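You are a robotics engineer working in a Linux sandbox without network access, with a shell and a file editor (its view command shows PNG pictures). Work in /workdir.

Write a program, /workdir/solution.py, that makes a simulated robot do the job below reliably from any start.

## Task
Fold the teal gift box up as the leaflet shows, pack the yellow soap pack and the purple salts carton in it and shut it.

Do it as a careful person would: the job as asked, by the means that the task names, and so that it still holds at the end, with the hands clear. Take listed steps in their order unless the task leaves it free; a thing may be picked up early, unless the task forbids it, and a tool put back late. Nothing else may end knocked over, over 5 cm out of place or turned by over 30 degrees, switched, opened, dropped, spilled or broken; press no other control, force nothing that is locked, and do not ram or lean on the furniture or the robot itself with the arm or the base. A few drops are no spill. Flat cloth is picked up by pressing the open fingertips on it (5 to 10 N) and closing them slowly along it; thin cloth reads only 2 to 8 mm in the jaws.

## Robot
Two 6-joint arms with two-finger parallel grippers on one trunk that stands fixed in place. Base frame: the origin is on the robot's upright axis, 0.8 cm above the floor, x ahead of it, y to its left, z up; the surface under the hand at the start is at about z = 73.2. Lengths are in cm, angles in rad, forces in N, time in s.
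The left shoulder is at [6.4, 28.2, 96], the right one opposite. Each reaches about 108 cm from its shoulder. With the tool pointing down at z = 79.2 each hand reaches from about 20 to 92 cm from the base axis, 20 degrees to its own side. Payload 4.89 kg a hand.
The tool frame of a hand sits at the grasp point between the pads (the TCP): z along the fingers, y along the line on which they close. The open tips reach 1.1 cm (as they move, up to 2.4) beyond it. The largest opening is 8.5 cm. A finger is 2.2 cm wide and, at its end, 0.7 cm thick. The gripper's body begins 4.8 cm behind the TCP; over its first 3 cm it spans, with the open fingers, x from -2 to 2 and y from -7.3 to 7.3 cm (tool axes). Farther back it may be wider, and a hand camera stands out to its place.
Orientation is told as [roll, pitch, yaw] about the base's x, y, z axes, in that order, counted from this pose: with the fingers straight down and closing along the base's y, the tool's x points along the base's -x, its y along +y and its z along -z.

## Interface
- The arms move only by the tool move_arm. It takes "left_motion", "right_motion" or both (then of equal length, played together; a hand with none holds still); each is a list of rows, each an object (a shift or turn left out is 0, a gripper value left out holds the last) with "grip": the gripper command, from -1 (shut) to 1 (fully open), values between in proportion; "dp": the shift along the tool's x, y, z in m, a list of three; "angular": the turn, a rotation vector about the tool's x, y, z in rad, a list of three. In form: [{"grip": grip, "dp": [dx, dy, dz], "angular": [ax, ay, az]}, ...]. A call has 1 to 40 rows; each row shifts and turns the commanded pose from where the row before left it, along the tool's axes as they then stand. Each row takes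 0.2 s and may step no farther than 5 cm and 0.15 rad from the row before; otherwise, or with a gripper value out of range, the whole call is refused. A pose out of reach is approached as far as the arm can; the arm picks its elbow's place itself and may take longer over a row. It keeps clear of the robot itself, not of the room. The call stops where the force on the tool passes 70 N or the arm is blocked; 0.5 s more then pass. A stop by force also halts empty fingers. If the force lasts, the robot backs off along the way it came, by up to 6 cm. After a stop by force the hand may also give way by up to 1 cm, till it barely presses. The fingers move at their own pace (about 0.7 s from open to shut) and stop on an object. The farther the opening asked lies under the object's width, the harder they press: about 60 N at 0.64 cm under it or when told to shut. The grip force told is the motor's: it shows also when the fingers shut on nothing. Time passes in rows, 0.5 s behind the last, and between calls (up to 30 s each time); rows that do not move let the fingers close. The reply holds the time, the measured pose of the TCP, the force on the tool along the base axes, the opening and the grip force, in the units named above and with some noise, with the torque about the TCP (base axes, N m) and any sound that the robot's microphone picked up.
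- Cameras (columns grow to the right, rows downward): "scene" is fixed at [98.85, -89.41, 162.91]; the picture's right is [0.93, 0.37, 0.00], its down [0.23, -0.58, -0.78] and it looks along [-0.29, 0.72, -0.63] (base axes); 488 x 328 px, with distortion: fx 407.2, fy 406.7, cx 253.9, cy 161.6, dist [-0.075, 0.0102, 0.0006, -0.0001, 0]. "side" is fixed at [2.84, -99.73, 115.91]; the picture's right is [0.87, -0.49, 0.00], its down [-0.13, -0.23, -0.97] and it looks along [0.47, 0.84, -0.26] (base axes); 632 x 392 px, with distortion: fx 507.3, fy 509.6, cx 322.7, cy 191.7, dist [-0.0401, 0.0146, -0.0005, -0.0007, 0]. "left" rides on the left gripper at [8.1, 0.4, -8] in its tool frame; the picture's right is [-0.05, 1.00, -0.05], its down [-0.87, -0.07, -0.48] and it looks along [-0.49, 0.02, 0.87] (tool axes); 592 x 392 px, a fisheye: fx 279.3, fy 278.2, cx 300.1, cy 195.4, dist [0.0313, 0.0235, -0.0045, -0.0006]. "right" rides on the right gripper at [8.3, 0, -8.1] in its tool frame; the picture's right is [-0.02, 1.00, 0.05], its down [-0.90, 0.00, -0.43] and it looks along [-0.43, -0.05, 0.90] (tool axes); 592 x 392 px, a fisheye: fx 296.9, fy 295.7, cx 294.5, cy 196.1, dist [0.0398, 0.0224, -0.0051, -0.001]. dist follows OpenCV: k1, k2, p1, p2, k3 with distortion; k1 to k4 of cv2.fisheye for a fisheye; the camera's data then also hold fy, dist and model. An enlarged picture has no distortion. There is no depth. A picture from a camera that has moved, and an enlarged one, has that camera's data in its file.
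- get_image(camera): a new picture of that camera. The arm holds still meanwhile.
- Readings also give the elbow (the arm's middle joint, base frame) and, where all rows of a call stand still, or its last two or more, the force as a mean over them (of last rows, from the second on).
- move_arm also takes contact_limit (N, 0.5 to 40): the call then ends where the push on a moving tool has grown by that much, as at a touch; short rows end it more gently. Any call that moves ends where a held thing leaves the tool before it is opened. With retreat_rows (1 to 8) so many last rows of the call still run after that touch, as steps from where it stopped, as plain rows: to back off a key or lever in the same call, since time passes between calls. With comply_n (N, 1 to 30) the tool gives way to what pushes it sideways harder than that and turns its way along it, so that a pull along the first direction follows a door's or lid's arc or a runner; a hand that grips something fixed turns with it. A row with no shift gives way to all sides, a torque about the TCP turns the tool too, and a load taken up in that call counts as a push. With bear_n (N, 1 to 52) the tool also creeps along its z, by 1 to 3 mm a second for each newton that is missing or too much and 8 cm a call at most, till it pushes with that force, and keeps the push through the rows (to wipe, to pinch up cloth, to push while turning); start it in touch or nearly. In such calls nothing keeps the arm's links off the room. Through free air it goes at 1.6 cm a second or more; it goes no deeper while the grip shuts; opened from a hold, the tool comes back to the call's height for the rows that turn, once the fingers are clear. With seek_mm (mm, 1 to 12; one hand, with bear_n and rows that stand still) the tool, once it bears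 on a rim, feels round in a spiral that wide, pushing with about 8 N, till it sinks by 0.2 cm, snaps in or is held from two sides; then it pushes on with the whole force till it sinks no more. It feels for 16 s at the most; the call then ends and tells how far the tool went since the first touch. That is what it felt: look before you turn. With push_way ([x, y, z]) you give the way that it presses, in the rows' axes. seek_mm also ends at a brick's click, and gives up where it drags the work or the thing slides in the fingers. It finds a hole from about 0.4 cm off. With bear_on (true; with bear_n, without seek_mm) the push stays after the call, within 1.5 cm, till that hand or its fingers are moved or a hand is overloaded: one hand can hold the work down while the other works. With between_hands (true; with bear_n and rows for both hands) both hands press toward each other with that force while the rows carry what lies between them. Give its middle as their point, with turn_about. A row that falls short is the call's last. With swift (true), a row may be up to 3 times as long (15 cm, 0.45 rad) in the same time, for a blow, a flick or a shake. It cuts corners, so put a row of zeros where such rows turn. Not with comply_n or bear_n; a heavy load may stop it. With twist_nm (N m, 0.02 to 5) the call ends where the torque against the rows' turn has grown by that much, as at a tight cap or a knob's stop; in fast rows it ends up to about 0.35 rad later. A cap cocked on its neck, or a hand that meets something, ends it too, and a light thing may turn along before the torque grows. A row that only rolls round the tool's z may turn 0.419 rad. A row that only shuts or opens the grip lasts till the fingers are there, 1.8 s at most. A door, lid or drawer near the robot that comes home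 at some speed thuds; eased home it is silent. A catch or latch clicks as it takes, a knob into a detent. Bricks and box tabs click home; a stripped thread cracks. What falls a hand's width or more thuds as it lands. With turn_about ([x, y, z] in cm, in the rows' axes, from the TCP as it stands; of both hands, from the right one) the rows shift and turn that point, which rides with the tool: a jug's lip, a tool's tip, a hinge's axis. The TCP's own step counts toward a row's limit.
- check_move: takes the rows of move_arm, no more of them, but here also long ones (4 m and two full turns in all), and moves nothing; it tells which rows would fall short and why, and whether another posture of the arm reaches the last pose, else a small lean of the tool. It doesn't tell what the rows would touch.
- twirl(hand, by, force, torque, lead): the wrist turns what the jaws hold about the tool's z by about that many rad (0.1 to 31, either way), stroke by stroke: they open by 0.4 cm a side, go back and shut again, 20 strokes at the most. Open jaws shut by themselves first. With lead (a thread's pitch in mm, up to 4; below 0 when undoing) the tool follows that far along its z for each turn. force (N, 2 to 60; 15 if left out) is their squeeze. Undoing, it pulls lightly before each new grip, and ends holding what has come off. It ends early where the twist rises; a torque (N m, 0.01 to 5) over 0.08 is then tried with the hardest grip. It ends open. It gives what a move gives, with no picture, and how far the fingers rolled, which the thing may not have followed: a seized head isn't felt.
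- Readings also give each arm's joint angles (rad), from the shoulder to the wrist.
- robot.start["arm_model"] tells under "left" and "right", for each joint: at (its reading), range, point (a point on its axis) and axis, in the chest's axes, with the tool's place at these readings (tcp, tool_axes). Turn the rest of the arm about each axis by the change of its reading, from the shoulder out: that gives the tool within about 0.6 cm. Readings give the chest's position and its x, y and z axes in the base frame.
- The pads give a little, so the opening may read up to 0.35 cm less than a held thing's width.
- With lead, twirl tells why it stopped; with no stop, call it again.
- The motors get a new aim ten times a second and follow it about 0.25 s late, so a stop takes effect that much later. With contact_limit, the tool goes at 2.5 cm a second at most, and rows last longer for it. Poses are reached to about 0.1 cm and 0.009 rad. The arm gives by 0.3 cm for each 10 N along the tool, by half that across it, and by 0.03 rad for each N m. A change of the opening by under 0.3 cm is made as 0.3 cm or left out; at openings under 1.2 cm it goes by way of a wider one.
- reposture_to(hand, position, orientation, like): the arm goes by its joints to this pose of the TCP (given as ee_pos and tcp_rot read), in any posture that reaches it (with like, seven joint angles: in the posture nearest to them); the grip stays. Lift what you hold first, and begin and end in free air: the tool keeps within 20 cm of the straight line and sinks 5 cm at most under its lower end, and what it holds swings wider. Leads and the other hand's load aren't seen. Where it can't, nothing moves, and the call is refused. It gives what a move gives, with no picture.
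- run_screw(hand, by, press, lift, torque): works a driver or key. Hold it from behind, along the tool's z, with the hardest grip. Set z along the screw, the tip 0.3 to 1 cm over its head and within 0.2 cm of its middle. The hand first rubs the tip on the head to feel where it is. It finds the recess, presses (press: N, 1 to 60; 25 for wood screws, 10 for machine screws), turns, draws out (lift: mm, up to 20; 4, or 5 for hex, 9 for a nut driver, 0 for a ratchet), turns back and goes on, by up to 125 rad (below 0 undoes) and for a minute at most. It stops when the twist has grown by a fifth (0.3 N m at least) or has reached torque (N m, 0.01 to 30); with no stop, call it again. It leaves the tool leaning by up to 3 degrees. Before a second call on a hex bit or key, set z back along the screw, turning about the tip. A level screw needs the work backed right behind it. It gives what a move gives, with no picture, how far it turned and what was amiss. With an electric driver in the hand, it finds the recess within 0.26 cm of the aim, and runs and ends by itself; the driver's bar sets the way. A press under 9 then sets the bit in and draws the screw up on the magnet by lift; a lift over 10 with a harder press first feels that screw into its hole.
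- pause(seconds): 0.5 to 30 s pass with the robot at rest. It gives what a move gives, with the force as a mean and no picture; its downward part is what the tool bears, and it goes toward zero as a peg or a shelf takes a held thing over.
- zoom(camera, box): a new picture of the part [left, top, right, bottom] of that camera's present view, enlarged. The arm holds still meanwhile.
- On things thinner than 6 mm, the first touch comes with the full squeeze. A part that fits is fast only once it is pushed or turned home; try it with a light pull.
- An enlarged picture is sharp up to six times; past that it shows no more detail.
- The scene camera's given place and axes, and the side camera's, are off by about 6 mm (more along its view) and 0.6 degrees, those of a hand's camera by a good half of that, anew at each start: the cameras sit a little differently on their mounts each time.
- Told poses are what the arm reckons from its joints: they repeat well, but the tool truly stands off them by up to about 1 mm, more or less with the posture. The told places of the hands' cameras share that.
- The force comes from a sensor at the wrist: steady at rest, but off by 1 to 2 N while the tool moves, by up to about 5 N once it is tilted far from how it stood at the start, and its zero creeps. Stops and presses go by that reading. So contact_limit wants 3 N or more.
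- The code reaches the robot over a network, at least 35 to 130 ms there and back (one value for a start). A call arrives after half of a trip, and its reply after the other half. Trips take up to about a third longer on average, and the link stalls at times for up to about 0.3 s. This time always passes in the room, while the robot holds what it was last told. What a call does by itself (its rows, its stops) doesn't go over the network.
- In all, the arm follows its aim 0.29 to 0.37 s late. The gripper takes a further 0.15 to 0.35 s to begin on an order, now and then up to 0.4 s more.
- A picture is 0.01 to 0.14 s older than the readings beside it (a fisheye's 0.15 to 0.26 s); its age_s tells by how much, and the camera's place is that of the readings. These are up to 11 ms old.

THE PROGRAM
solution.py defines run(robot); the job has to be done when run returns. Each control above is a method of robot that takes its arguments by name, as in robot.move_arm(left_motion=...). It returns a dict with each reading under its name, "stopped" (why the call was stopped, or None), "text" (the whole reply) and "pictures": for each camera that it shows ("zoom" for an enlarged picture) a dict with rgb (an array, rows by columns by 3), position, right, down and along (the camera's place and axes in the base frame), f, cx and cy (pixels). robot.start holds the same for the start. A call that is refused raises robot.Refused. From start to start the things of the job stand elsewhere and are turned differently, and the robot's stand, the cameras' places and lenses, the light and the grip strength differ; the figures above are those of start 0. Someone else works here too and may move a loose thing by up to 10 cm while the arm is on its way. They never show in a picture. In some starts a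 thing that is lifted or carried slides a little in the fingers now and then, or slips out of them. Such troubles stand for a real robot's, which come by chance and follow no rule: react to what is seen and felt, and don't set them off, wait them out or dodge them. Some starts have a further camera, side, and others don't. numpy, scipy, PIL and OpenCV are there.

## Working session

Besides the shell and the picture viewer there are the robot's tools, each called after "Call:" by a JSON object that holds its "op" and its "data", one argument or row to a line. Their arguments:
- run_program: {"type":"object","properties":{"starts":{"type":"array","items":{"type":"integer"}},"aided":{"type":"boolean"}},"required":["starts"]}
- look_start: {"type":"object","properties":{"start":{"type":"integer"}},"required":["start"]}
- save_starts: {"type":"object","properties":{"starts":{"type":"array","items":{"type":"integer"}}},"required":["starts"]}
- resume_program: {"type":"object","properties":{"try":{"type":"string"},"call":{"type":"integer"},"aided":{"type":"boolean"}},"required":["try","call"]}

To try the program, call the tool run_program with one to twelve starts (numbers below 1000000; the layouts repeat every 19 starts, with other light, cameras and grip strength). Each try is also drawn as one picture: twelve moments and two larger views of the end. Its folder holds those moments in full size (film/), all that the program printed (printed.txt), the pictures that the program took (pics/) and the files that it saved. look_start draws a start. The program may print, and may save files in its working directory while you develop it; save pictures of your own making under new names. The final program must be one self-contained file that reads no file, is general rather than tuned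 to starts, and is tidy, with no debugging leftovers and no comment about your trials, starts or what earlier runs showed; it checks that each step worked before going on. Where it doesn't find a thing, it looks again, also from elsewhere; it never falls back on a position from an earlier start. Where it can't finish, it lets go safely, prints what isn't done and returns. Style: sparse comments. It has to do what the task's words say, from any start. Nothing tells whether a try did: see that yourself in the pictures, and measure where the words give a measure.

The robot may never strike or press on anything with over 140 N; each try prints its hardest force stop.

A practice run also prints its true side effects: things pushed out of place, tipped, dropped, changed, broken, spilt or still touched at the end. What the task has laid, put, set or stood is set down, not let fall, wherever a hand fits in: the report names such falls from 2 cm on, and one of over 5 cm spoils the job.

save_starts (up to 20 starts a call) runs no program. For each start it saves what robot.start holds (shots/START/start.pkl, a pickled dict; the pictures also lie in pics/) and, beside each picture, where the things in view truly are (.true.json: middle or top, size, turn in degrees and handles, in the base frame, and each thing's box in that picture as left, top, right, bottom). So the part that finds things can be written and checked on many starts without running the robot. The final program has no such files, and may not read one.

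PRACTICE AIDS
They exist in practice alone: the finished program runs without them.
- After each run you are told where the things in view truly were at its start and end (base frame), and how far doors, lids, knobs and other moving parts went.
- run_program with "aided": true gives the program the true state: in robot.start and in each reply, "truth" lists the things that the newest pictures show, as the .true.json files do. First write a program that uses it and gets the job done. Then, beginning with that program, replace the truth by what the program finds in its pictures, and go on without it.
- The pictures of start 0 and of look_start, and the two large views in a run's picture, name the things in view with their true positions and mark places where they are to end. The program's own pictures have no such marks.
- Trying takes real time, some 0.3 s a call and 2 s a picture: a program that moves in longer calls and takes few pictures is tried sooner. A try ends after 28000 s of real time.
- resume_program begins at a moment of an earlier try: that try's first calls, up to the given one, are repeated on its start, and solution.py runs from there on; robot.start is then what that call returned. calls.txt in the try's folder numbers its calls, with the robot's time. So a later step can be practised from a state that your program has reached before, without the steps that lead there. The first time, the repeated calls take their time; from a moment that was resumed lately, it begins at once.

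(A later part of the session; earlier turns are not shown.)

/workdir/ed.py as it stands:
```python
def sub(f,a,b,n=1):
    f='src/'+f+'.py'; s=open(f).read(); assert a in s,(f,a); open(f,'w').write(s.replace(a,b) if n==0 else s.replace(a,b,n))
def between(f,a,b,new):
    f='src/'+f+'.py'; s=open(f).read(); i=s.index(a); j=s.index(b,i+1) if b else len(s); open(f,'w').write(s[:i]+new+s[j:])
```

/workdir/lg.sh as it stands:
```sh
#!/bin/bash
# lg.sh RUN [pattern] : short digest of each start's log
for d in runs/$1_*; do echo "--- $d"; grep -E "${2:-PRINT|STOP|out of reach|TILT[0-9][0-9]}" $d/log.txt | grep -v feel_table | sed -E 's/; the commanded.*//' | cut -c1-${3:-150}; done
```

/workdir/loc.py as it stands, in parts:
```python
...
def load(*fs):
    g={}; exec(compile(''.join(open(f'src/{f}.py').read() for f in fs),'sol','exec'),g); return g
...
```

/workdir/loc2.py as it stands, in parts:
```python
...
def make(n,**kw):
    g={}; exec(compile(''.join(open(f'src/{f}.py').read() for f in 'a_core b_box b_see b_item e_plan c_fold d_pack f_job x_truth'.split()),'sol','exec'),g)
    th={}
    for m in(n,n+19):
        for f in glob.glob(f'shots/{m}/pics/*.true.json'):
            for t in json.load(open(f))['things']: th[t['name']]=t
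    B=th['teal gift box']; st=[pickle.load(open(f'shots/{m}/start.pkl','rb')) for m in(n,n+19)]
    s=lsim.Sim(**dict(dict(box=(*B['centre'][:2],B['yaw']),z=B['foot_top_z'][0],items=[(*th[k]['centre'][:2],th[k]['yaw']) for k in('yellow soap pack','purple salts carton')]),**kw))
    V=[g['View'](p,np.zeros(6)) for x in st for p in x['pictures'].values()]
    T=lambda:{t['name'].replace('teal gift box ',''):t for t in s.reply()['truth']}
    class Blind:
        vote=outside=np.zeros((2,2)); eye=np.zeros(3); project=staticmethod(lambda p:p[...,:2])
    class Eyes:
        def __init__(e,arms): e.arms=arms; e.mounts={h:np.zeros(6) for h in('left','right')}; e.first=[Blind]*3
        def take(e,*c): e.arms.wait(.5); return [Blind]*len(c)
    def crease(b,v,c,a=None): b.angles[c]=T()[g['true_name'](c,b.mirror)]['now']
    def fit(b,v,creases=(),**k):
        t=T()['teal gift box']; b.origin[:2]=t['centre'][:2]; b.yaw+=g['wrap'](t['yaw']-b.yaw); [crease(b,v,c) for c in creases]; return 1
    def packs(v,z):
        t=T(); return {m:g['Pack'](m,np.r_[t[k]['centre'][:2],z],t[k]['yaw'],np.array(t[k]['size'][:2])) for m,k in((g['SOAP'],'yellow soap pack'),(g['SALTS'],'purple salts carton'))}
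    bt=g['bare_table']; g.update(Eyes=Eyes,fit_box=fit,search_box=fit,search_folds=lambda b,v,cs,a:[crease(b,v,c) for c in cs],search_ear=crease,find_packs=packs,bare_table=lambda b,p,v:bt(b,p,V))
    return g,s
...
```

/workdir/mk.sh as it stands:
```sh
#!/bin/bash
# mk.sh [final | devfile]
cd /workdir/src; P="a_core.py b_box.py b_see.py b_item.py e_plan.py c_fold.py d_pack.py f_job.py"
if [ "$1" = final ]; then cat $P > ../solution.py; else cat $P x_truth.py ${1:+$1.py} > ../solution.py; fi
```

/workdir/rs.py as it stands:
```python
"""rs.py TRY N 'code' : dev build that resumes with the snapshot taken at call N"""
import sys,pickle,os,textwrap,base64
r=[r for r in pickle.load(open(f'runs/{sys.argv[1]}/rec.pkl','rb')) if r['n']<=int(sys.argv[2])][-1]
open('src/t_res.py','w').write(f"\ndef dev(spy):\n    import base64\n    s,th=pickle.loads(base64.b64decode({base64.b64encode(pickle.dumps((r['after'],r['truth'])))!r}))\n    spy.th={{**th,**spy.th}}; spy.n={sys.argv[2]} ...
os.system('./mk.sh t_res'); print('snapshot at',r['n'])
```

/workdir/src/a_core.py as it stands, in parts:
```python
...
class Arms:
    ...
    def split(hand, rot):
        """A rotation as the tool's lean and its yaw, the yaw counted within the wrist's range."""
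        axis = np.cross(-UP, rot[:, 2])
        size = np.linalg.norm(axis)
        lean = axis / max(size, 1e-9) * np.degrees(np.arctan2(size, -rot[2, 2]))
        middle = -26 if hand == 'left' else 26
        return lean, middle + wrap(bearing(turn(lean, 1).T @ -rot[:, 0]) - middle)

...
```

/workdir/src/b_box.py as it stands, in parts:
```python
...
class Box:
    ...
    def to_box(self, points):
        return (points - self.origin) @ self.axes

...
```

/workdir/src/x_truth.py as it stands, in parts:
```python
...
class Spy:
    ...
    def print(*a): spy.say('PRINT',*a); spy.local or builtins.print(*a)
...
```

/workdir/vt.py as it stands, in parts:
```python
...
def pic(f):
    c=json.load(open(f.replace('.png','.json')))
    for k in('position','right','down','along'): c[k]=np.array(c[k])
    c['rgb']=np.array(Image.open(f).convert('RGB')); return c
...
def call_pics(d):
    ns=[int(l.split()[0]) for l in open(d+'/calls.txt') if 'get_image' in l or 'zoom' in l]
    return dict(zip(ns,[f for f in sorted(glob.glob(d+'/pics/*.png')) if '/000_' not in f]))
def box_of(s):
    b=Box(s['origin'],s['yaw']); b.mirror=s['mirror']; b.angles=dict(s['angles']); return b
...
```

Call:
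{"op": "run_program", "data": {
  "starts": [19,6,2,10,15],
  "aided": true
}}

```text
start 19: the program ran to its end; ended at 747 s after 352 calls; force stops 0; side effects: none; picture: runs/037_start19/film.png
truly, at the start (base frame, cm): teal gift box middle [67.9, 8.7, 73.4], turned 107.0 degrees; yellow soap pack middle [70.0, -27.1, 74.2], turned -119.0 degrees; teal gift box inside top [67.7, 8.7, 73.5], turned 107.0 degrees; purple salts carton middle [58.9, 42.5, 74.2], turned -157.0 degrees; teal gift box left lid wing middle [51.0, -5.7, 73.4], turned to 0.0 degrees (shut 90.0, open 0.0); teal gift box left back ear middle [61.0, -3.7, 73.4], turned to 0.0 degrees (shut 90.0, open 0.0); teal gift box lid middle [48.7, 2.7, 73.4], turned to 0.0 degrees (shut 90.0, open 0.0); teal gift box back wall middle [58.0, 5.6, 73.4], turned to -0.0 degrees (shut 90.0, open 0.0); teal gift box lid flap middle [39.8, -0.1, 73.4], turned to 0.0 degrees (shut 90.0, open 0.0); teal gift box left side middle [70.8, -0.6, 73.4], turned to -0.0 degrees (shut 90.0, open 0.0); teal gift box right lid wing middle [45.8, 10.9, 73.4], turned to 0.0 degrees (shut 90.0, open 0.0); teal gift box right side middle [64.9, 18.1, 73.4], turned to -0.0 degrees (shut 90.0, open 0.0); teal gift box right back ear middle [55.2, 15.0, 73.4], turned to 0.0 degrees (shut 90.0, open 0.0); teal gift box right front ear middle [74.7, 21.1, 73.4], turned to -0.0 degrees (shut 90.0, open 0.0); teal gift box left front ear middle [80.6, 2.4, 73.4], turned to -0.0 degrees (shut 90.0, open 0.0); teal gift box front wall middle [77.7, 11.8, 73.4], turned to -0.0 degrees (shut 90.0, open 0.0)
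truly, at the end (base frame, cm): teal gift box middle [55.6, 6.4, 73.4], turned -178.0 degrees; yellow soap pack middle [70.0, -27.1, 74.2], turned -119.0 degrees; teal gift box inside top [55.6, 6.3, 73.5], turned -178.0 degrees; purple salts carton middle [58.9, 42.5, 74.2], turned -157.0 degrees; teal gift box wall top middle [55.4, 13.8, 78.7], turned to 89.5 degrees (shut 90.0, open 0.0); teal gift box left side middle [62.7, 6.6, 76.0], turned to 89.6 degrees (shut 90.0, open 0.0); teal gift box left lid wing middle [62.6, -13.8, 75.4], turned to 97.9 degrees (shut 90.0, open 0.0); teal gift box left front ear middle [59.6, 13.9, 76.0], turned to 89.6 degrees (shut 90.0, open 0.0); teal gift box inner wall middle [55.4, 13.4, 76.1], turned to 89.8 degrees (shut 90.0, open 0.0); teal gift box front wall middle [55.4, 14.1, 76.0], turned to 89.5 degrees (shut 90.0, open 0.0); teal gift box left back ear middle [60.0, -0.9, 76.0], turned to 86.5 degrees (shut 90.0, open 0.0); teal gift box lid middle [56.2, -13.7, 73.4], turned to 0.0 degrees (shut 90.0, open 0.0); teal gift box lid flap middle [56.4, -23.0, 73.4], turned to 0.1 degrees (shut 90.0, open 0.0); teal gift box right front ear middle [51.1, 13.7, 76.0], turned to 89.6 degrees (shut 90.0, open 0.0); teal gift box right side middle [48.4, 6.2, 76.0], turned to 89.7 degrees (shut 90.0, open 0.0); teal gift box right back ear middle [51.6, -1.1, 76.0], turned to 87.4 degrees (shut 90.0, open 0.0)
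truly, parts that move: teal gift box left lid wing turns from 90 (shut) to 0 (open) degrees: 0 at the start, 0 to 171.8 on the way, 97.9 at the end; teal gift box left back ear turns from 90 (shut) to 0 (open) degrees: 0 at the start, -72.1 to 148.2 on the way, 86.5 at the end; teal gift box lid turns from 90 (shut) to 0 (open) degrees: 0 at the start, -0.3 to 0.1 on the way, 0 at the end; teal gift box back wall turns from 90 (shut) to 0 (open) degrees: -0 at the start, -1.3 to -0 on the way, -0 at the end; teal gift box lid flap turns from 90 (shut) to 0 (open) degrees: 0 at the start, 0 to 0.1 on the way, 0.1 at the end; teal gift box left side turns from 90 (shut) to 0 (open) degrees: -0 at the start, -0 to 159 on the way, 89.6 at the end; teal gift box right lid wing turns from 90 (shut) to 0 (open) degrees: 0 at the start, 0 to 0.1 on the way, 0 at the end; teal gift box right side turns from 90 (shut) to 0 (open) degrees: -0 at the start, -0 to 157.7 on the way, 89.7 at the end
fold a side up: the finger slid off the edge
fold a side up: the finger slid off the edge
fold a side up: the finger slid off the edge
fold a side up: the finger slid off the edge
fold a side up: the finger slid off the edge
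fold a wing up: the finger slid off the edge
fold a wing up: the finger slid off the edge
fold a wing up: the finger slid off the edge
fold a wing up: the finger slid off the edge
fold a wing up: the finger slid off the edge
fold a wing up: the finger slid off the edge
fold a wing up: the finger slid off the edge
fold a wing up: the finger slid off the edge
fold a wing up: the finger slid off the edge
Stopped: could not fold a wing up. Not done: fold the wings and the flap; pack the soap and the salts; shut the lid.

start 6: the program ran to its end; ended at 406 s after 188 calls; force stops 0; side effects: none; picture: runs/037_start6/film.png
truly, at the start (base frame, cm): teal gift box middle [77.5, 10.1, 74.6], turned 84.0 degrees; yellow soap pack middle [68.5, 44.7, 75.4], turned -149.0 degrees; teal gift box inside top [77.3, 10.1, 74.7], turned 84.0 degrees; purple salts carton middle [82.3, -27.8, 75.4], turned 157.0 degrees; teal gift box right lid wing middle [58.0, 20.7, 74.6], turned to 0.0 degrees (shut 90.0, open 0.0); teal gift box right back ear middle [68.2, 20.8, 74.6], turned to 0.0 degrees (shut 90.0, open 0.0); teal gift box right side middle [78.4, 19.8, 74.6], turned to -0.0 degrees (shut 90.0, open 0.0); teal gift box lid middle [57.5, 12.0, 74.6], turned to 0.0 degrees (shut 90.0, open 0.0); teal gift box left back ear middle [66.3, 1.3, 74.6], turned to 0.0 degrees (shut 90.0, open 0.0); teal gift box back wall middle [67.2, 11.1, 74.6], turned to -0.0 degrees (shut 90.0, open 0.0); teal gift box left side middle [76.5, 0.3, 74.6], turned to -0.0 degrees (shut 90.0, open 0.0); teal gift box lid flap middle [48.2, 12.9, 74.6], turned to 0.0 degrees (shut 90.0, open 0.0); teal gift box left lid wing middle [56.3, 3.4, 74.6], turned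 to 0.0 degrees (shut 90.0, open 0.0); teal gift box left front ear middle [86.8, -0.7, 74.6], turned to -0.0 degrees (shut 90.0, open 0.0); teal gift box right front ear middle [88.6, 18.8, 74.6], turned to -0.0 degrees (shut 90.0, open 0.0); towel middle [93.7, 56.3, 77.0], its own corners [[95.2, 47.1, 74.7], [99.9, 56.4, 74.7], [97.7, 68.0, 74.7], [89.2, 48.0, 77.7]], 20% lying open
truly, at the end (base frame, cm): teal gift box middle [65.5, 3.7, 74.6], turned -1.0 degrees; yellow soap pack middle [68.5, 49.1, 75.4], turned -180.0 degrees; teal gift box inside top [65.5, 3.9, 74.7], turned -1.0 degrees; purple salts carton middle [82.3, -27.8, 75.4], turned 157.0 degrees; teal gift box right side middle [72.7, 3.5, 77.3], turned to 88.8 degrees (shut 90.0, open 0.0); teal gift box wall top middle [65.3, -3.6, 80.0], turned to 80.2 degrees (shut 90.0, open 0.0); teal gift box right front ear middle [69.6, -3.7, 77.3], turned to 89.6 degrees (shut 90.0, open 0.0); teal gift box inner wall middle [65.3, -3.2, 77.4], turned to 98.9 degrees (shut 90.0, open 0.0); teal gift box right back ear middle [70.0, 11.2, 77.3], turned to 85.6 degrees (shut 90.0, open 0.0); teal gift box front wall middle [65.3, -4.0, 77.3], turned to 89.5 degrees (shut 90.0, open 0.0); teal gift box right lid wing middle [74.6, 24.0, 75.3], turned to 20.9 degrees (shut 90.0, open 0.0); teal gift box lid middle [66.0, 23.8, 74.6], turned to 0.0 degrees (shut 90.0, open 0.0); teal gift box left front ear middle [61.1, -3.5, 77.3], turned to 89.6 degrees (shut 90.0, open 0.0); teal gift box lid flap middle [66.3, 33.2, 74.6], turned to 0.1 degrees (shut 90.0, open 0.0); teal gift box left back ear middle [61.4, 11.2, 77.3], turned to 88.9 degrees (shut 90.0, open 0.0); teal gift box left side middle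 [58.3, 3.9, 77.3], turned to 88.8 degrees (shut 90.0, open 0.0)
truly, parts that move: teal gift box right lid wing turns from 90 (shut) to 0 (open) degrees: 0 at the start, 0 to 49.9 on the way, 20.9 at the end; teal gift box right back ear turns from 90 (shut) to 0 (open) degrees: 0 at the start, -74.1 to 147.1 on the way, 85.6 at the end; teal gift box right side turns from 90 (shut) to 0 (open) degrees: -0 at the start, -0 to 159.6 on the way, 88.8 at the end; teal gift box lid turns from 90 (shut) to 0 (open) degrees: 0 at the start, 0 to 0.1 on the way, 0 at the end; teal gift box left back ear turns from 90 (shut) to 0 (open) degrees: 0 at the start, -65 to 151.3 on the way, 88.9 at the end; teal gift box back wall turns from 90 (shut) to 0 (open) degrees: -0 at the start, -0.2 to -0 on the way, -0.1 at the end; teal gift box left side turns from 90 (shut) to 0 (open) degrees: -0 at the start, -0 to 156.8 on the way, 88.8 at the end; teal gift box lid flap turns from 90 (shut) to 0 (open) degrees: 0 at the start, 0 to 0.1 on the way, 0.1 at the end
fold a wing up: the left hand was stopped (out of reach)
fold a wing up: the left hand was stopped (out of reach)
fold a wing up: the left hand was stopped (out of reach)
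fold a wing up: the left hand was stopped (out of reach)
fold a wing up: a hand was stopped on its way (out of reach)
Stopped: could not fold a wing up. Not done: fold the wings and the flap; pack the soap and the salts; shut the lid.

start 2: the program ran to its end; ended at 593 s after 283 calls; force stops 0; side effects: none; picture: runs/037_start2/film.png
truly, at the start (base frame, cm): teal gift box middle [53.4, -2.3, 74.2], turned -60.0 degrees; yellow soap pack middle [66.1, 30.7, 74.9], turned 106.0 degrees; teal gift box inside top [53.5, -2.2, 74.3], turned -60.0 degrees; purple salts carton middle [57.3, -25.9, 75.0], turned 4.0 degrees; teal gift box left lid wing middle [66.7, 15.5, 74.2], turned to 0.0 degrees (shut 90.0, open 0.0); teal gift box left back ear middle [57.3, 11.3, 74.2], turned to 0.0 degrees (shut 90.0, open 0.0); teal gift box right front ear middle [49.4, -16.0, 74.2], turned to -0.0 degrees (shut 90.0, open 0.0); teal gift box lid middle [70.8, 7.8, 74.2], turned to 0.0 degrees (shut 90.0, open 0.0); teal gift box right side middle [58.3, -10.8, 74.2], turned to -0.0 degrees (shut 90.0, open 0.0); teal gift box back wall middle [62.3, 2.9, 74.2], turned to -0.0 degrees (shut 90.0, open 0.0); teal gift box lid flap middle [78.9, 12.5, 74.2], turned to 0.0 degrees (shut 90.0, open 0.0); teal gift box left side middle [48.5, 6.2, 74.2], turned to -0.0 degrees (shut 90.0, open 0.0); teal gift box wall top middle [41.9, -9.0, 74.2], turned to -0.0 degrees (shut 90.0, open 0.0); teal gift box front wall middle [44.5, -7.5, 74.2], turned to -0.0 degrees (shut 90.0, open 0.0); teal gift box inner wall middle [39.3, -10.5, 74.2], turned to 0.0 degrees (shut 90.0, open 0.0); teal gift box right lid wing middle [75.5, 0.4, 74.2],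 turned to 0.0 degrees (shut 90.0, open 0.0)
truly, at the end (base frame, cm): teal gift box middle [56.1, -6.8, 74.2], turned -1.0 degrees; yellow soap pack middle [56.2, -9.3, 75.2], turned 179.0 degrees; teal gift box inside top [56.1, -6.6, 74.3], turned -1.0 degrees; purple salts carton middle [56.1, -3.7, 75.3], turned -1.0 degrees; teal gift box wall top middle [55.9, -14.2, 79.5], turned to 92.1 degrees (shut 90.0, open 0.0); teal gift box left front ear middle [51.7, -14.1, 76.9], turned to 89.6 degrees (shut 90.0, open 0.0); teal gift box left back ear middle [51.9, 0.6, 76.9], turned to 89.5 degrees (shut 90.0, open 0.0); teal gift box front wall middle [55.9, -14.5, 76.9], turned to 89.5 degrees (shut 90.0, open 0.0); teal gift box back wall middle [56.2, 1.0, 76.9], turned to 87.7 degrees (shut 90.0, open 0.0); teal gift box inner wall middle [56.0, -13.8, 76.8], turned to 87.1 degrees (shut 90.0, open 0.0); teal gift box lid flap middle [56.0, -13.3, 76.8], turned to 85.7 degrees (shut 90.0, open 0.0); teal gift box left lid wing middle [49.5, -6.3, 77.2], turned to 94.2 degrees (shut 90.0, open 0.0); teal gift box left side middle [48.9, -6.7, 76.9], turned to 89.6 degrees (shut 90.0, open 0.0); teal gift box lid middle [56.1, -6.1, 79.3], turned to 94.1 degrees (shut 90.0, open 0.0); teal gift box right front ear middle [60.2, -14.2, 76.9], turned to 89.6 degrees (shut 90.0, open 0.0); teal gift box right back ear middle [60.4, 0.5, 76.9], turned to 89.5 degrees (shut 90.0, open 0.0)
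truly, parts that move: teal gift box left lid wing turns from 90 (shut) to 0 (open) degrees: 0 at the start, 0 to 159 on the way, 94.2 at the end; teal gift box left back ear turns from 90 (shut) to 0 (open) degrees: 0 at the start, -70.3 to 147.7 on the way, 89.5 at the end; teal gift box right front ear turns from 90 (shut) to 0 (open) degrees: -0 at the start, -68.5 to 149.4 on the way, 89.6 at the end; teal gift box lid turns from 90 (shut) to 0 (open) degrees: 0 at the start, -0.5 to 94.1 on the way, 94.1 at the end; teal gift box right side turns from 90 (shut) to 0 (open) degrees: -0 at the start, -0 to 157.8 on the way, 89.6 at the end; teal gift box back wall turns from 90 (shut) to 0 (open) degrees: -0 at the start, -1.6 to 90.5 on the way, 87.7 at the end; teal gift box lid flap turns from 90 (shut) to 0 (open) degrees: 0 at the start, 0 to 116.3 on the way, 85.7 at the end; teal gift box left side turns from 90 (shut) to 0 (open) degrees: -0 at the start, -0 to 158.4 on the way, 89.6 at the end
The box is folded, packed and shut.

start 10: the program ran to its end; ended at 693 s after 336 calls; force stops 2, the hardest at 80 N; side effects: none; picture: runs/037_start10/film.png
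truly, at the start (base frame, cm): teal gift box middle [49.2, 17.8, 73.6], turned 157.0 degrees; yellow soap pack middle [57.4, -26.8, 74.4], turned 168.0 degrees; teal gift box inside top [49.1, 17.6, 73.8], turned 157.0 degrees; purple salts carton middle [62.8, 39.1, 74.4], turned 98.0 degrees; teal gift box left lid wing middle [49.2, -4.5, 73.6], turned to 0.0 degrees (shut 90.0, open 0.0); teal gift box left back ear middle [54.2, 4.5, 73.6], turned to 0.0 degrees (shut 90.0, open 0.0); teal gift box lid middle [41.3, -0.8, 73.6], turned to 0.0 degrees (shut 90.0, open 0.0); teal gift box inner wall middle [55.5, 32.8, 73.6], turned to 0.0 degrees (shut 90.0, open 0.0); teal gift box lid flap middle [37.7, -9.3, 73.6], turned to 0.0 degrees (shut 90.0, open 0.0); teal gift box wall top middle [54.3, 30.0, 73.6], turned to -0.0 degrees (shut 90.0, open 0.0); teal gift box right front ear middle [44.1, 31.0, 73.6], turned to -0.0 degrees (shut 90.0, open 0.0); teal gift box front wall middle [53.2, 27.3, 73.6], turned to -0.0 degrees (shut 90.0, open 0.0); teal gift box back wall middle [45.1, 8.3, 73.6], turned to -0.0 degrees (shut 90.0, open 0.0); teal gift box left side middle [58.2, 14.0, 73.6], turned to -0.0 degrees (shut 90.0, open 0.0); teal gift box left front ear middle [62.2, 23.4, 73.6], turned to -0.0 degrees (shut 90.0, open 0.0); towel middle [74.9, 49.9, 76.1], its own corners [[76.0, 40.7, 73.8], [81.1, 49.7, 73.8], [79.6, 61.4, 73.8], [70.0, 41.8, 76.8]], 20% lying open
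truly, at the end (base frame, cm): teal gift box middle [49.9, 7.2, 73.6], turned -178.0 degrees; yellow soap pack middle [49.8, 9.9, 74.7], turned -178.0 degrees; teal gift box inside top [49.9, 7.0, 73.8], turned -178.0 degrees; purple salts carton middle [49.9, 4.4, 74.7], turned -178.0 degrees; teal gift box wall top middle [49.7, 14.5, 79.0], turned to 85.5 degrees (shut 90.0, open 0.0); teal gift box right back ear middle [45.9, -0.3, 76.3], turned to 89.5 degrees (shut 90.0, open 0.0); teal gift box right front ear middle [45.5, 14.4, 76.3], turned to 89.6 degrees (shut 90.0, open 0.0); teal gift box back wall middle [50.2, -0.6, 76.3], turned to 87.8 degrees (shut 90.0, open 0.0); teal gift box right lid wing middle [43.4, 6.5, 76.6], turned to 94.5 degrees (shut 90.0, open 0.0); teal gift box front wall middle [49.7, 14.9, 76.3], turned to 89.5 degrees (shut 90.0, open 0.0); teal gift box inner wall middle [49.7, 14.2, 76.4], turned to 93.7 degrees (shut 90.0, open 0.0); teal gift box right side middle [42.8, 7.0, 76.3], turned to 89.7 degrees (shut 90.0, open 0.0); teal gift box lid middle [49.9, 6.5, 78.6], turned to 94.8 degrees (shut 90.0, open 0.0); teal gift box lid flap middle [49.7, 13.7, 76.1], turned to 84.9 degrees (shut 90.0, open 0.0); teal gift box left back ear middle [54.4, 0.0, 76.3], turned to 89.5 degrees (shut 90.0, open 0.0); teal gift box left front ear middle [53.9, 14.7, 76.3], turned to 89.6 degrees (shut 90.0, open 0.0)
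truly, parts that move: teal gift box left lid wing turns from 90 (shut) to 0 (open) degrees: 0 at the start, 0 to 162.2 on the way, 95.2 at the end; teal gift box left back ear turns from 90 (shut) to 0 (open) degrees: 0 at the start, -73.1 to 150.9 on the way, 89.5 at the end; teal gift box lid turns from 90 (shut) to 0 (open) degrees: 0 at the start, -0.3 to 94.9 on the way, 94.8 at the end; teal gift box inner wall turns from 90 (shut) to 0 (open) degrees: 0 at the start, 0 to 126.6 on the way, 93.7 at the end; teal gift box lid flap turns from 90 (shut) to 0 (open) degrees: 0 at the start, 0 to 103.4 on the way, 84.9 at the end; teal gift box wall top turns from 90 (shut) to 0 (open) degrees: -0 at the start, -0 to 86.6 on the way, 85.5 at the end; teal gift box right front ear turns from 90 (shut) to 0 (open) degrees: -0 at the start, -71.6 to 149.8 on the way, 89.6 at the end; teal gift box front wall turns from 90 (shut) to 0 (open) degrees: -0 at the start, -0.1 to 90.5 on the way, 89.5 at the end
fold a side up: the finger slid off the edge
fold a side up: the finger slid off the edge
fold a side up: the left hand was stopped (stopped in row 7 (left hand): the force on the tool passed its limit at 80 N (the readings are from after the stop); the commanded pose is now the measured one)
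fold a side up: the left hand was stopped (stopped in row 7 (left hand): the force on the tool passed its limit at 70 N (the readings are from after the stop); the commanded pose is now the measured one)
fold a side up: the finger slid off the edge
fold a wing up: the finger slid off the edge
The box is folded, packed and shut.

start 15: the program ran to its end; ended at 674 s after 341 calls; force stops 0; side effects: none; picture: runs/037_start15/film.png
truly, at the start (base frame, cm): teal gift box middle [73.9, 3.1, 74.7], turned 42.0 degrees; yellow soap pack middle [68.8, -31.7, 75.5], turned 121.0 degrees; teal gift box inside top [73.8, 3.3, 74.9], turned 42.0 degrees; purple salts carton middle [72.1, 32.4, 75.5], turned 92.0 degrees; teal gift box lid flap middle [54.1, 25.0, 74.7], turned to 0.0 degrees (shut 90.0, open 0.0); teal gift box left lid wing middle [53.7, 12.5, 74.7], turned to 0.0 degrees (shut 90.0, open 0.0); teal gift box lid middle [60.4, 18.1, 74.7], turned to 0.0 degrees (shut 90.0, open 0.0); teal gift box right lid wing middle [66.7, 24.2, 74.7], turned to 0.0 degrees (shut 90.0, open 0.0); teal gift box back wall middle [67.0, 10.8, 74.7], turned to -0.0 degrees (shut 90.0, open 0.0); teal gift box left back ear middle [59.7, 4.2, 74.7], turned to 0.0 degrees (shut 90.0, open 0.0); teal gift box left side middle [66.6, -3.4, 74.7], turned to -0.0 degrees (shut 90.0, open 0.0); teal gift box left front ear middle [73.5, -11.0, 74.7], turned to -0.0 degrees (shut 90.0, open 0.0); teal gift box right back ear middle [74.3, 17.3, 74.7], turned to 0.0 degrees (shut 90.0, open 0.0); teal gift box front wall middle [80.8, -4.5, 74.7], turned to -0.0 degrees (shut 90.0, open 0.0); teal gift box wall top middle [82.8, -6.7, 74.7],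 turned to -0.0 degrees (shut 90.0, open 0.0); teal gift box right side middle [81.2, 9.7, 74.7], turned to -0.0 degrees (shut 90.0, open 0.0)
truly, at the end (base frame, cm): teal gift box middle [59.4, -6.8, 74.7], turned -1.0 degrees; yellow soap pack middle [59.6, -9.2, 75.8], turned 179.0 degrees; teal gift box inside top [59.4, -6.7, 74.9], turned -1.0 degrees; purple salts carton middle [59.3, -3.7, 75.8], turned 179.0 degrees; teal gift box wall top middle [59.3, -14.2, 80.1], turned to 84.8 degrees (shut 90.0, open 0.0); teal gift box left front ear middle [55.1, -14.1, 77.4], turned to 89.6 degrees (shut 90.0, open 0.0); teal gift box left back ear middle [55.2, 0.6, 77.4], turned to 89.5 degrees (shut 90.0, open 0.0); teal gift box front wall middle [59.3, -14.5, 77.4], turned to 89.5 degrees (shut 90.0, open 0.0); teal gift box back wall middle [59.5, 0.9, 77.4], turned to 87.7 degrees (shut 90.0, open 0.0); teal gift box inner wall middle [59.3, -13.8, 77.5], turned to 94.4 degrees (shut 90.0, open 0.0); teal gift box lid flap middle [59.3, -13.4, 77.6], turned to 86.4 degrees (shut 90.0, open 0.0); teal gift box left lid wing middle [52.9, -6.3, 77.9], turned to 95.2 degrees (shut 90.0, open 0.0); teal gift box left side middle [52.2, -6.8, 77.4], turned to 89.6 degrees (shut 90.0, open 0.0); teal gift box lid middle [59.4, -6.1, 79.9], turned to 93.4 degrees (shut 90.0, open 0.0); teal gift box right front ear middle [63.6, -14.2, 77.4], turned to 89.6 degrees (shut 90.0, open 0.0); teal gift box right back ear middle [63.7, 0.5, 77.4], turned to 89.5 degrees (shut 90.0, open 0.0)
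truly, parts that move: teal gift box lid flap turns from 90 (shut) to 0 (open) degrees: 0 at the start, 0 to 119.7 on the way, 86.4 at the end; teal gift box left lid wing turns from 90 (shut) to 0 (open) degrees: 0 at the start, 0 to 160.5 on the way, 95.2 at the end; teal gift box lid turns from 90 (shut) to 0 (open) degrees: 0 at the start, -1.2 to 93.5 on the way, 93.4 at the end; teal gift box right lid wing turns from 90 (shut) to 0 (open) degrees: 0 at the start, 0 to 161.2 on the way, 95.5 at the end; teal gift box back wall turns from 90 (shut) to 0 (open) degrees: -0 at the start, -0.7 to 90.5 on the way, 87.7 at the end; teal gift box left back ear turns from 90 (shut) to 0 (open) degrees: 0 at the start, -68.2 to 146.7 on the way, 89.5 at the end; teal gift box left side turns from 90 (shut) to 0 (open) degrees: -0 at the start, -0 to 157.7 on the way, 89.6 at the end; teal gift box left front ear turns from 90 (shut) to 0 (open) degrees: -0 at the start, -68.2 to 149.4 on the way, 89.6 at the end
fold a wing up: the finger slid off the edge
pack the soap: the soap pack is not squarely in the jaws
pack the salts: the left hand was stopped (stopped in row 7 (left hand): the held thing left the tool; the commanded pose is now the measured one)
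The box is folded, packed and shut.
```

```bash
cd /workdir
cat > le.py <<'E'
import sys,glob,re
for d in sorted(glob.glob(f'runs/{sys.argv[1]}*')):
    print('---',d); L=[l.strip() for l in open(d+'/log.txt')]; i=0
    while i<len(L):
        if ' lift_edge ' in L[i]:
            j=i
            while j<len(L) and ' lift_edge ' in L[j]: j+=1
            print(L[i].split()[0],' | '.join(re.sub(r'^\d+ \w+ t=\d+ ?| ?(soap|salts)=\S+','',l)[:60] for l in L[i:j]),'SLID' if j<len(L) and 'slid' in L[j] else ''); i=j
        else: i+=1
E
python3 le.py 037; grep -B3 -A3 'STOP' runs/037_start10/log.txt | grep -v feel_table | cut -c1-130 | tail -16
```

```text
--- runs/037_start10
41 lF=-1,0,9 | lF=-10,5,4 | box=49.3,17.8,157 SLID
54 lF=-1,1,9 | lF=-11,4,3 | Rs=1 box=49.5,17.7,157 SLID
67 !! stops so far: 1, the hardest at 80 N | stopped in row 7 ( 
78 !! stops so far: 2, the hardest at 80 N | stopped in row 7 ( 
89 lF=-3,1,11 !! stops so far: 2, the hardest at 80 N | Rs=0 lF=-8,3,1 !! stops so far: 2, the hardest at 80 N | Rs=42 box=49.9,17.6,158 lF=-19,10,14 !! stops so far: 2, the 
116 rF=-1,2,6 !! stops so far: 2, the hardest at 80 N | rF=12,3,0 !! stops so far: 2, the hardest at 80 N | Ls=8 !! stops so far: 2, the hardest at 80 N SLID
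130 rF=-3,-1,6 !! stops so far: 2, the hardest at 80 N | Ls=9 rF=9,2,1 !! stops so far: 2, the hardest at 80 N | Ls=52 rF=7,-1,3 !! stops so far: 2, the hardest at 80 N 
171 lF=-1,1,6 !! stops so far: 2, the hardest at 80 N | lF=1,17,0 !! stops so far: 2, the hardest at 80 N | T=14 I=40 box=49.5,7.3,-179 lF=-2,8,6 !! stops so far: 2, th 
197 rF=-2,0,4 !! stops so far: 2, the hardest at 80 N | rF=12,3,0 !! stops so far: 2, the hardest at 80 N | Lw=2 !! stops so far: 2, the hardest at 80 N SLID
210 box=49.6,7.3,-179 rF=-0,1,4 !! stops so far: 2, the hardest  | Lw=3 rF=12,1,0 !! stops so far: 2, the hardest at 80 N | Lw=50 rF=12,2,8 !! stops so far: 2, the hardest at 80 N 
224 rF=-0,-0,5 !! stops so far: 2, the hardest at 80 N | rF=-10,-0,5 !! stops so far: 2, the hardest at 80 N | Rw=41 box=49.8,7.3,-179 rF=-18,-2,10 !! stops so far: 2, the 
238 rF=-1,-1,6 !! stops so far: 2, the hardest at 80 N | box=49.9,7.4,-179 rF=-0,-22,3 !! stops so far: 2, the hardes | fl=50 rF=-1,-12,10 !! stops so far: 2, the hardest at 80 N 
--- runs/037_start15
62 rF=-3,-3,8 | box=74.1,3.2,42 rF=-8,-6,3 | Ls=44 box=74.3,3.3,42 rF=-12,-9,8 
88 lF=-2,0,4 | lF=9,-0,0 | Rs=46 lF=14,-0,9 
128  | box=58.4,-6.4,0 rF=0,-16,2 | T=12 I=42 box=58.4,-6.4,-1 rF=-0,-9,7 
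154  | Rw=1 lF=10,-2,-0 | Rw=47 lF=14,1,8 
168 lF=-2,2,7 | box=58.8,-6.3,-1 lF=-10,1,2 | box=58.9,-6.3,-1 SLID
181 lF=0,2,5 | box=59.1,-6.4,-1 lF=-10,1,2 | Lw=41 box=59.3,-6.4,-1 lF=-17,2,9 
195 lF=0,1,4 | box=59.3,-6.6,0 lF=0,18,2 | fl=49 lF=0,13,9 
--- runs/037_start19
21 lF=-1,1,8 | lF=-4,8,0 | box=68.0,8.6,108 SLID
34 lF=-3,1,8 | lF=-2,9,1 | box=68.1,8.5,108 SLID
47 lF=-2,1,5 | lF=-4,9,3 | Rs=45 box=68.3,8.2,108 lF=-6,14,8 
73 rF=1,-1,5 | Ls=1 rF=16,1,-1 | Ls=0 SLID
86 rF=-0,-0,6 | Ls=1 rF=16,1,0 | Ls=0 SLID
99 rF=0,-0,5 | Ls=1 rF=16,2,0 | Ls=0 SLID
112 rF=-0,-1,5 | Ls=2 rF=16,2,0 | Ls=50 box=53.3,6.2,180 rF=11,-0,7 
152 box=53.6,6.3,-179 | lF=-0,9,2 | F=8 T=14 I=32 box=53.6,6.1,-179 lF=0,4,1 
224 rF=1,-1,6 | rF=16,0,0 |  SLID
237 rF=-1,-1,7 | Lw=2 rF=16,1,0 | Lw=0 SLID
250 rF=-2,0,8 | Lw=2 rF=16,2,-0 | Lw=0 SLID
263 rF=-2,-0,8 | Lw=2 rF=15,1,1 | Lw=1 box=54.1,6.5,-179 SLID
276 rF=-2,-1,9 | Lw=4 rF=15,1,1 | Lw=51 rF=11,-0,7 
290 rF=-2,-1,14 | rF=-5,0,1 | box=54.3,6.5,-179 SLID
303 rF=-4,-0,15 | rF=-4,-0,4 | box=54.5,6.5,-178 SLID
316 rF=-5,-0,17 | box=54.6,6.5,-179 rF=-6,-0,5 | box=54.9,6.5,-179 SLID
329 rF=-3,-2,17 | rF=-7,1,7 | box=55.2,6.4,-178 SLID
342 rF=-6,-1,20 | box=55.3,6.4,-178 rF=-7,0,7 | box=55.6,6.4,-178 SLID
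--- runs/037_start2
62 lF=-2,0,5 | lF=-6,11,6 | Ls=45 box=53.5,-2.4,-60 lF=-9,15,12 
89 lF=-2,1,4 | lF=12,-3,0 | Rs=47 lF=12,0,7 
130 rF=0,-0,6 | box=55.4,-6.3,-1 rF=-0,-15,0 | T=12 I=41 rF=0,-9,8 
159 lF=-2,0,4 | Rw=2 lF=13,0,0 | Rw=48 lF=11,1,7 
173  | box=55.8,-6.4,-1 lF=-10,1,6 | Lw=40 box=56.1,-6.4,-1 lF=-17,2,9 
187 lF=-2,-0,5 | lF=1,17,2 | fl=47 lF=-3,14,11 
--- runs/037_start6
42 rF=0,-1,5 | rF=-2,-8,3 | Ls=44 box=77.7,10.3,84 rF=-3,-16,9 
68 lF=-3,2,6 | Rs=2 lF=21,-1,0 | Rs=50 lF=9,0,5 
108 rF=-1,-0,4 | box=65.3,3.6,-1 rF=0,-15,3 | T=13 I=40 rF=-2,-9,7 
134 lF=-3,1,4 | Rw=2 lF=16,0,-1 | Rw=50 lF=10,2,6 
--
74 travel t=117 !! stops so far: 1, the hardest at 80 N
75 take t=118 !! stops so far: 1, the hardest at 80 N
77 hold t=121 rF=-7,-2,32 !! stops so far: 1, the hardest at 80 N
78 lift_edge t=123 !! stops so far: 2, the hardest at 80 N | stopped in row 7 (left hand): the force on the tool passed its limit 
PRINT fold a side up: the left hand was stopped (stopped in row 7 (left hand): the force on the tool passed its limit at 70 N (the
79 let_go t=126 !! stops so far: 2, the hardest at 80 N
80 let_go t=128 !! stops so far: 2, the hardest at 80 N
--
260 take t=546 soap=49.9,8.1,81.6,-179 !! stops so far: 2, the hardest at 80 N
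  == overhang [0.08 0.   0.  ]
262 carry t=548 soap=49.8,8.0,75.7,-179 w=5.12/18 !! stops so far: 2, the hardest at 80 N
263 set_down t=550 soap=49.8,8.0,74.7,-179 w=5.12/17 !! stops so far: 2, the hardest at 80 N | stopped in row 4 (right hand): the 
264 set_down t=551 w=5.88/0 !! stops so far: 2, the hardest at 80 N
265 pack_first t=553 w=5.88/0 !! stops so far: 2, the hardest at 80 N
266 travel t=556 !! stops so far: 2, the hardest at 80 N
```

```bash
cd /workdir && cat > t2.py <<'E'
exec(open('vt.py').read())
for d in('runs/037_start19','runs/037_start10'):
    P=call_pics(d); rec=pickle.load(open(d+'/rec.pkl','rb')); print(d)
    for r in rec[1:]:
        b=box_of(r['before']); o=[]
        for n in(r['n']-1,r['n']):
            c=json.load(open(P[n].replace('.png','.json'))); o+=[b.to_box(np.array(c['position'])),np.array(c['along'])@b.axes*10]
        t=r['truth']['teal gift box']
        if d[-2:]=='19' or r['n']<130: print(r['n'],*o,'err',r['after']['origin']-[*t['centre'][:2],t['foot_top_z'][0]])
E
python3 t2.py; grep -E '!!' runs/037_start19/log.txt | cut -c1-260
```

```text
runs/037_start19
29 [-16.34   1.82  31.56] [ 0.36 -1.94 -9.8 ] [12.42 10.52 31.66] [ 0.49 -1.84 -9.82] err [-0.06  0.07 -0.07]
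42 [-16.29   1.73  31.71] [ 0.38 -1.92 -9.81] [12.47 10.63 31.65] [ 0.5  -1.91 -9.8 ] err [-0.05 -0.03 -0.07]
56 [-16.32   1.72  31.64] [ 0.39 -1.9  -9.81] [12.45 10.64 31.65] [ 0.49 -1.89 -9.81] err [ 0.   -0.07 -0.07]
68 [ 0.24 -1.1  28.22] [ 1.11 -0.24 -9.94] [ 0.5  23.92 28.15] [ 1.08 -0.07 -9.94] err [-0.1  -0.06 -0.07]
81 [ 0.22 -1.14 28.3 ] [ 1.06 -0.19 -9.94] [ 0.63 24.02 28.24] [ 1.02 -0.09 -9.95] err [-0.08 -0.07 -0.07]
94 [ 0.19 -1.18 28.29] [ 1.1  -0.2  -9.94] [ 0.47 24.01 28.19] [ 1.06 -0.06 -9.94] err [-0.05 -0.08 -0.07]
107 [ 0.23 -1.23 28.34] [ 1.09 -0.21 -9.94] [ 0.43 24.04 28.16] [ 1.08 -0.08 -9.94] err [-0.01 -0.08 -0.07]
121 [ 0.23 -1.25 28.3 ] [ 1.1  -0.22 -9.94] [ 0.53 24.03 28.16] [ 1.06 -0.09 -9.94] err [-0.11  0.01 -0.07]
147 [ 0.22 -1.1  28.45] [ 1.07 -0.2  -9.94] [ 0.52 23.79 28.4 ] [ 1.01 -0.05 -9.95] err [-0.03 -0.07 -0.07]
177 [ 0.11 -0.9  28.25] [ 1.09 -0.23 -9.94] [ 0.4  23.93 28.07] [ 1.09 -0.07 -9.94] err [-0.08 -0.05 -0.07]
200 [ 0.24 -0.86 28.33] [ 1.1  -0.27 -9.94] [ 0.37 23.97 28.09] [ 1.07 -0.12 -9.94] err [-0.06  0.03 -0.07]
219 [ 0.39 -0.92 28.46] [ 1.04 -0.23 -9.94] [ 0.33 24.   28.07] [ 1.11 -0.06 -9.94] err [ 0.    0.04 -0.07]
232 [ 0.29 -0.89 28.48] [ 1.06 -0.25 -9.94] [ 0.28 23.99 28.08] [ 1.08 -0.05 -9.94] err [-0.03  0.05 -0.07]
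245 [ 0.28 -0.9  28.54] [ 1.07 -0.25 -9.94] [ 0.26 23.99 28.08] [ 1.06 -0.05 -9.94] err [-0.05  0.04 -0.07]
258 [ 0.38 -0.92 28.55] [ 1.07 -0.26 -9.94] [ 0.2  24.04 28.08] [ 1.09 -0.07 -9.94] err [-0.02  0.01 -0.07]
271 [ 0.4  -0.97 28.61] [ 1.05 -0.27 -9.94] [ 0.2  23.98 28.04] [ 1.12 -0.05 -9.94] err [-0.04  0.04 -0.07]
285 [ 0.3  -0.93 28.55] [ 1.11 -0.27 -9.94] [ 0.24 24.04 28.01] [ 1.07 -0.1  -9.94] err [-0.08  0.02 -0.07]
298 [ 0.32 -1.04 28.61] [ 1.07 -0.27 -9.94] [ 0.23 23.98 27.95] [ 1.09 -0.04 -9.94] err [-0.08  0.02 -0.07]
311 [ 0.3  -1.03 28.65] [ 1.08 -0.26 -9.94] [ 0.23 23.97 28.02] [ 1.09 -0.08 -9.94] err [-0.04  0.02 -0.07]
324 [ 0.35 -1.02 28.68] [ 1.06 -0.26 -9.94] [ 0.3  23.89 27.87] [ 1.09 -0.06 -9.94] err [-0.05  0.02 -0.07]
337 [ 0.32 -1.04 28.68] [ 1.09 -0.24 -9.94] [ 0.31 23.96 27.82] [ 1.09 -0.1  -9.94] err [-0.01  0.1  -0.07]
350 [ 0.35 -1.12 28.69] [ 1.06 -0.25 -9.94] [ 0.25 23.98 27.8 ] [ 1.08 -0.07 -9.94] err [-0.1   0.09 -0.07]
runs/037_start10
49 [-12.24 -11.61  31.85] [ 2.05 -0.35 -9.78] [-0.1  16.86 32.04] [ 2.23 -0.4  -9.74] err [ 0.06 -0.02 -0.01]
62 [-12.21 -11.64  31.81] [ 2.06 -0.32 -9.78] [-0.25 16.86 32.13] [ 2.23 -0.39 -9.74] err [ 0.03 -0.07 -0.01]
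73 [-12.27 -11.74  31.8 ] [ 2.08 -0.34 -9.78] [-0.23 16.86 31.86] [ 2.22 -0.41 -9.74] err [ 0.04 -0.07 -0.01]
84 [-12.14 -11.64  31.75] [ 2.02 -0.37 -9.79] [-0.25 16.77 31.87] [ 2.24 -0.38 -9.74] err [ 0.03 -0.05 -0.01]
98 [-12.21 -11.69  31.73] [ 2.05 -0.36 -9.78] [-0.3  16.69 31.89] [ 2.22 -0.35 -9.75] err [ 0.06 -0.01 -0.01]
110 [ 0.23 -1.49 28.31] [ 1.16  0.45 -9.92] [ 0.14 24.31 28.44] [ 1.35  0.54 -9.89] err [ 0.07 -0.03 -0.01]
124 [ 0.19 -1.49 28.28] [ 1.19  0.46 -9.92] [ 0.2  24.4  28.42] [ 1.33  0.52 -9.9 ] err [ 0.09 -0.03 -0.01]
11 feel_table t=14 !! stopped in row 9 (left hand): the force on the tool changed by as much as was asked; the commanded pose now lies on the row's line, as far along as the tool got STOP
160 roll_in t=372 Ls=90 Rs=90 Lfe=90 Rfe=90 F=89 T=95 I=65 w=1.56/12 !! stopped in row 14 (left hand): the held thing left the tool; the commanded pose is now the measured one STOP
209 seat_tabs t=469 T=81 I=100 lF=-4,1,27 w=0.95/34 !! heard: click, click
```

```bash
cd /workdir && python3 -c "
from ed import *
sub('x_truth',\"'right joints'))\",\"'right joints','stops so far'))\")
" && python3 rs.py 037_start19 68 "
spy.quiet=True; box=job.box; h=hands.back; hinge=vec(7.15,0,0); L=5.32; way=heading(0)
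held=hands.hold_pose(hands.front,-2.6,0); hands.travel({h:hands.edge_pose(hinge,0,L),hands.front:held}); arms.wait(.5); idle=hands.push(h)
for k in HANDS: spy.say('aim-pose',k,arms.aim[k][0]-arms.pose(k)[0],np.degrees(Rotation.from_matrix(arms.aim[k][1]@arms.pose(k)[1].T).as_rotvec()))
hands.hold(hands.front,held,35)
def pose(r,z,s=None): return hands.at(hinge+way*r+UP*z,tool(0),LEADING,s)
def show(t):
    p,R=arms.pose(h); c=box.to_box(p+R@LEADING)-hinge; p,R=arms.aim[h]; a=box.to_box(p+R@LEADING)-hinge
    spy.say(t,'aim',a[::2],'is',c[::2],'F',(idle-hands.push(h)).round(1),'Ls %.1f'%spy.ang('left side'),'rimz %.2f'%(L*sin(spy.ang('left side'))))
for depth in(0.38,):
    hands.stroke(h,[pose(L+.8,3,2.5),pose(L+.8,.8,2.5)]); show('air'); hands.stroke(h,[pose(L+.8,-.3,.3)]); show('tab')
    hands.stroke(h,[pose(L+.8,-.05),pose(L+.1,-.05,.25)]); show('near')
    hands.stroke(h,[pose(L-depth,-.05,.25)]); show('pre')
    for a in(1,2,3.5,5,6.5,8,10,12,14,16):
        r=L-depth-.002*a; hands.stroke(h,[pose(r*cos(a),r*sin(a)-.03)]); show(a)
    hands.stroke(h,[pose(L+.8,1.5)])
"
```

```text
snapshot at 68
```

Call:
{"op": "resume_program", "data": {
  "try": "037_start19",
  "call": 68,
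  "aided": true
}}

```text
start 19: the program ran to its end; ended at 157 s after 18 calls; force stops 0; side effects: gift is still touched; picture: runs/038_start19/film.png
truly, at the start (base frame, cm): teal gift box middle [67.9, 8.7, 73.4], turned 107.0 degrees; yellow soap pack middle [70.0, -27.1, 74.2], turned -119.0 degrees; teal gift box inside top [67.7, 8.7, 73.5], turned 107.0 degrees; purple salts carton middle [58.9, 42.5, 74.2], turned -157.0 degrees; teal gift box left lid wing middle [51.0, -5.7, 73.4], turned to 0.0 degrees (shut 90.0, open 0.0); teal gift box left back ear middle [61.0, -3.7, 73.4], turned to 0.0 degrees (shut 90.0, open 0.0); teal gift box lid middle [48.7, 2.7, 73.4], turned to 0.0 degrees (shut 90.0, open 0.0); teal gift box back wall middle [58.0, 5.6, 73.4], turned to -0.0 degrees (shut 90.0, open 0.0); teal gift box lid flap middle [39.8, -0.1, 73.4], turned to 0.0 degrees (shut 90.0, open 0.0); teal gift box left side middle [70.8, -0.6, 73.4], turned to -0.0 degrees (shut 90.0, open 0.0); teal gift box right lid wing middle [45.8, 10.9, 73.4], turned to 0.0 degrees (shut 90.0, open 0.0); teal gift box right side middle [64.9, 18.1, 73.4], turned to -0.0 degrees (shut 90.0, open 0.0); teal gift box right back ear middle [55.2, 15.0, 73.4], turned to 0.0 degrees (shut 90.0, open 0.0); teal gift box right front ear middle [74.7, 21.1, 73.4], turned to -0.0 degrees (shut 90.0, open 0.0); teal gift box left front ear middle [80.6, 2.4, 73.4], turned to -0.0 degrees (shut 90.0, open 0.0); teal gift box front wall middle [77.7, 11.8, 73.4], turned to -0.0 degrees (shut 90.0, open 0.0)
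truly, at the end (base frame, cm): teal gift box middle [53.3, 6.3, 73.4], turned 180.0 degrees; yellow soap pack middle [70.0, -27.1, 74.2], turned -119.0 degrees; teal gift box inside top [53.3, 6.1, 73.5], turned 180.0 degrees; purple salts carton middle [58.9, 42.5, 74.2], turned -157.0 degrees; teal gift box right side middle [46.1, 6.3, 76.0], turned to 89.7 degrees (shut 90.0, open 0.0); teal gift box left side middle [63.1, 6.2, 73.4], turned to 0.0 degrees (shut 90.0, open 0.0); teal gift box front wall middle [53.3, 16.6, 73.4], turned to 0.2 degrees (shut 90.0, open 0.0); teal gift box back wall middle [53.3, -4.1, 73.4], turned to 0.0 degrees (shut 90.0, open 0.0); teal gift box right front ear middle [44.4, 15.9, 76.0], turned to -37.2 degrees (shut 90.0, open 0.0); teal gift box right back ear middle [44.4, -3.4, 76.0], turned to -37.2 degrees (shut 90.0, open 0.0); teal gift box left back ear middle [63.1, -4.0, 73.4], turned to 0.0 degrees (shut 90.0, open 0.0); teal gift box left front ear middle [63.1, 16.5, 73.4], turned to 0.3 degrees (shut 90.0, open 0.0); teal gift box wall top middle [53.3, 19.6, 73.4], turned to 0.0 degrees (shut 90.0, open 0.0); teal gift box inner wall middle [53.3, 22.5, 73.4], turned to -0.0 degrees (shut 90.0, open 0.0); teal gift box lid middle [53.3, -13.9, 73.4], turned to -0.0 degrees (shut 90.0, open 0.0); teal gift box left lid wing middle [62.0, -14.2, 73.4], turned to 0.0 degrees (shut 90.0, open 0.0)
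truly, parts that move: teal gift box left lid wing turns from 90 (shut) to 0 (open) degrees: 0 at the start, 0 to 0 on the way, 0 at the end; teal gift box left back ear turns from 90 (shut) to 0 (open) degrees: 0 at the start, 0 to 0 on the way, 0 at the end; teal gift box lid turns from 90 (shut) to 0 (open) degrees: 0 at the start, 0 to 0.1 on the way, -0 at the end; teal gift box back wall turns from 90 (shut) to 0 (open) degrees: -0 at the start, -0.2 to -0 on the way, 0 at the end; teal gift box lid flap turns from 90 (shut) to 0 (open) degrees: 0 at the start, 0 to 0 on the way, 0 at the end; teal gift box left side turns from 90 (shut) to 0 (open) degrees: -0 at the start, -0 to 10.9 on the way, 0 at the end; teal gift box right lid wing turns from 90 (shut) to 0 (open) degrees: 0 at the start, 0 to 0 on the way, 0 at the end; teal gift box right side turns from 90 (shut) to 0 (open) degrees: -0 at the start, -0 to 157.7 on the way, 89.7 at the end
```

```bash
cd /workdir && cat runs/038*/log.txt
```

```text
aim-pose left [ 0.03  0.1  -0.06] [-0.03 -0.15 -0.3 ]
aim-pose right [ 0.01  0.06 -0.06] [-0.   -0.29  0.09]
air aim [6.12 0.8 ] is [6.05 0.94] F [-0.1 -0.   0.2] Ls 0.0 rimz 0.00
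tab aim [ 6.12 -0.3 ] is [6.08 0.05] F [0.4 0.3 5.1] Ls 0.0 rimz 0.00
near aim [ 5.42 -0.05] is [5.39 0.1 ] F [ 0.2 -0.3 -0.5] Ls 0.0 rimz 0.00
pre aim [ 4.94 -0.05] is [5.37 0.11] F [12.6 -0.5 -0.2] Ls 0.4 rimz 0.04
1 aim [4.94 0.06] is [5.39 0.14] F [13.  -0.5 -0.5] Ls 0.8 rimz 0.07
2 aim [4.93 0.14] is [5.38 0.26] F [12.5 -0.5 -0.9] Ls 2.2 rimz 0.20
3.5 aim [4.92 0.27] is [5.36 0.39] F [13.3 -0.5 -0.8] Ls 3.4 rimz 0.32
5 aim [4.91 0.4 ] is [5.35 0.48] F [13.3 -0.7 -1. ] Ls 4.6 rimz 0.43
6.5 aim [4.9  0.53] is [5.35 0.59] F [13.2 -0.8 -0.8] Ls 5.7 rimz 0.53
8 aim [4.88 0.66] is [5.31 0.76] F [13.3 -0.5 -1.2] Ls 7.5 rimz 0.69
10 aim [4.85 0.82] is [5.29 0.94] F [12.8 -0.5 -1.2] Ls 9.7 rimz 0.90
12 aim [4.81 0.99] is [5.25 1.05] F [12.5 -0.5 -1.5] Ls 10.9 rimz 1.01
14 aim [4.77 1.16] is [4.76 1.21] F [-0.1  0.1 -0.4] Ls 0.0 rimz 0.00
16 aim [4.72 1.32] is [4.72 1.38] F [ 0.4 -0.1 -0.4] Ls 0.0 rimz 0.00
```

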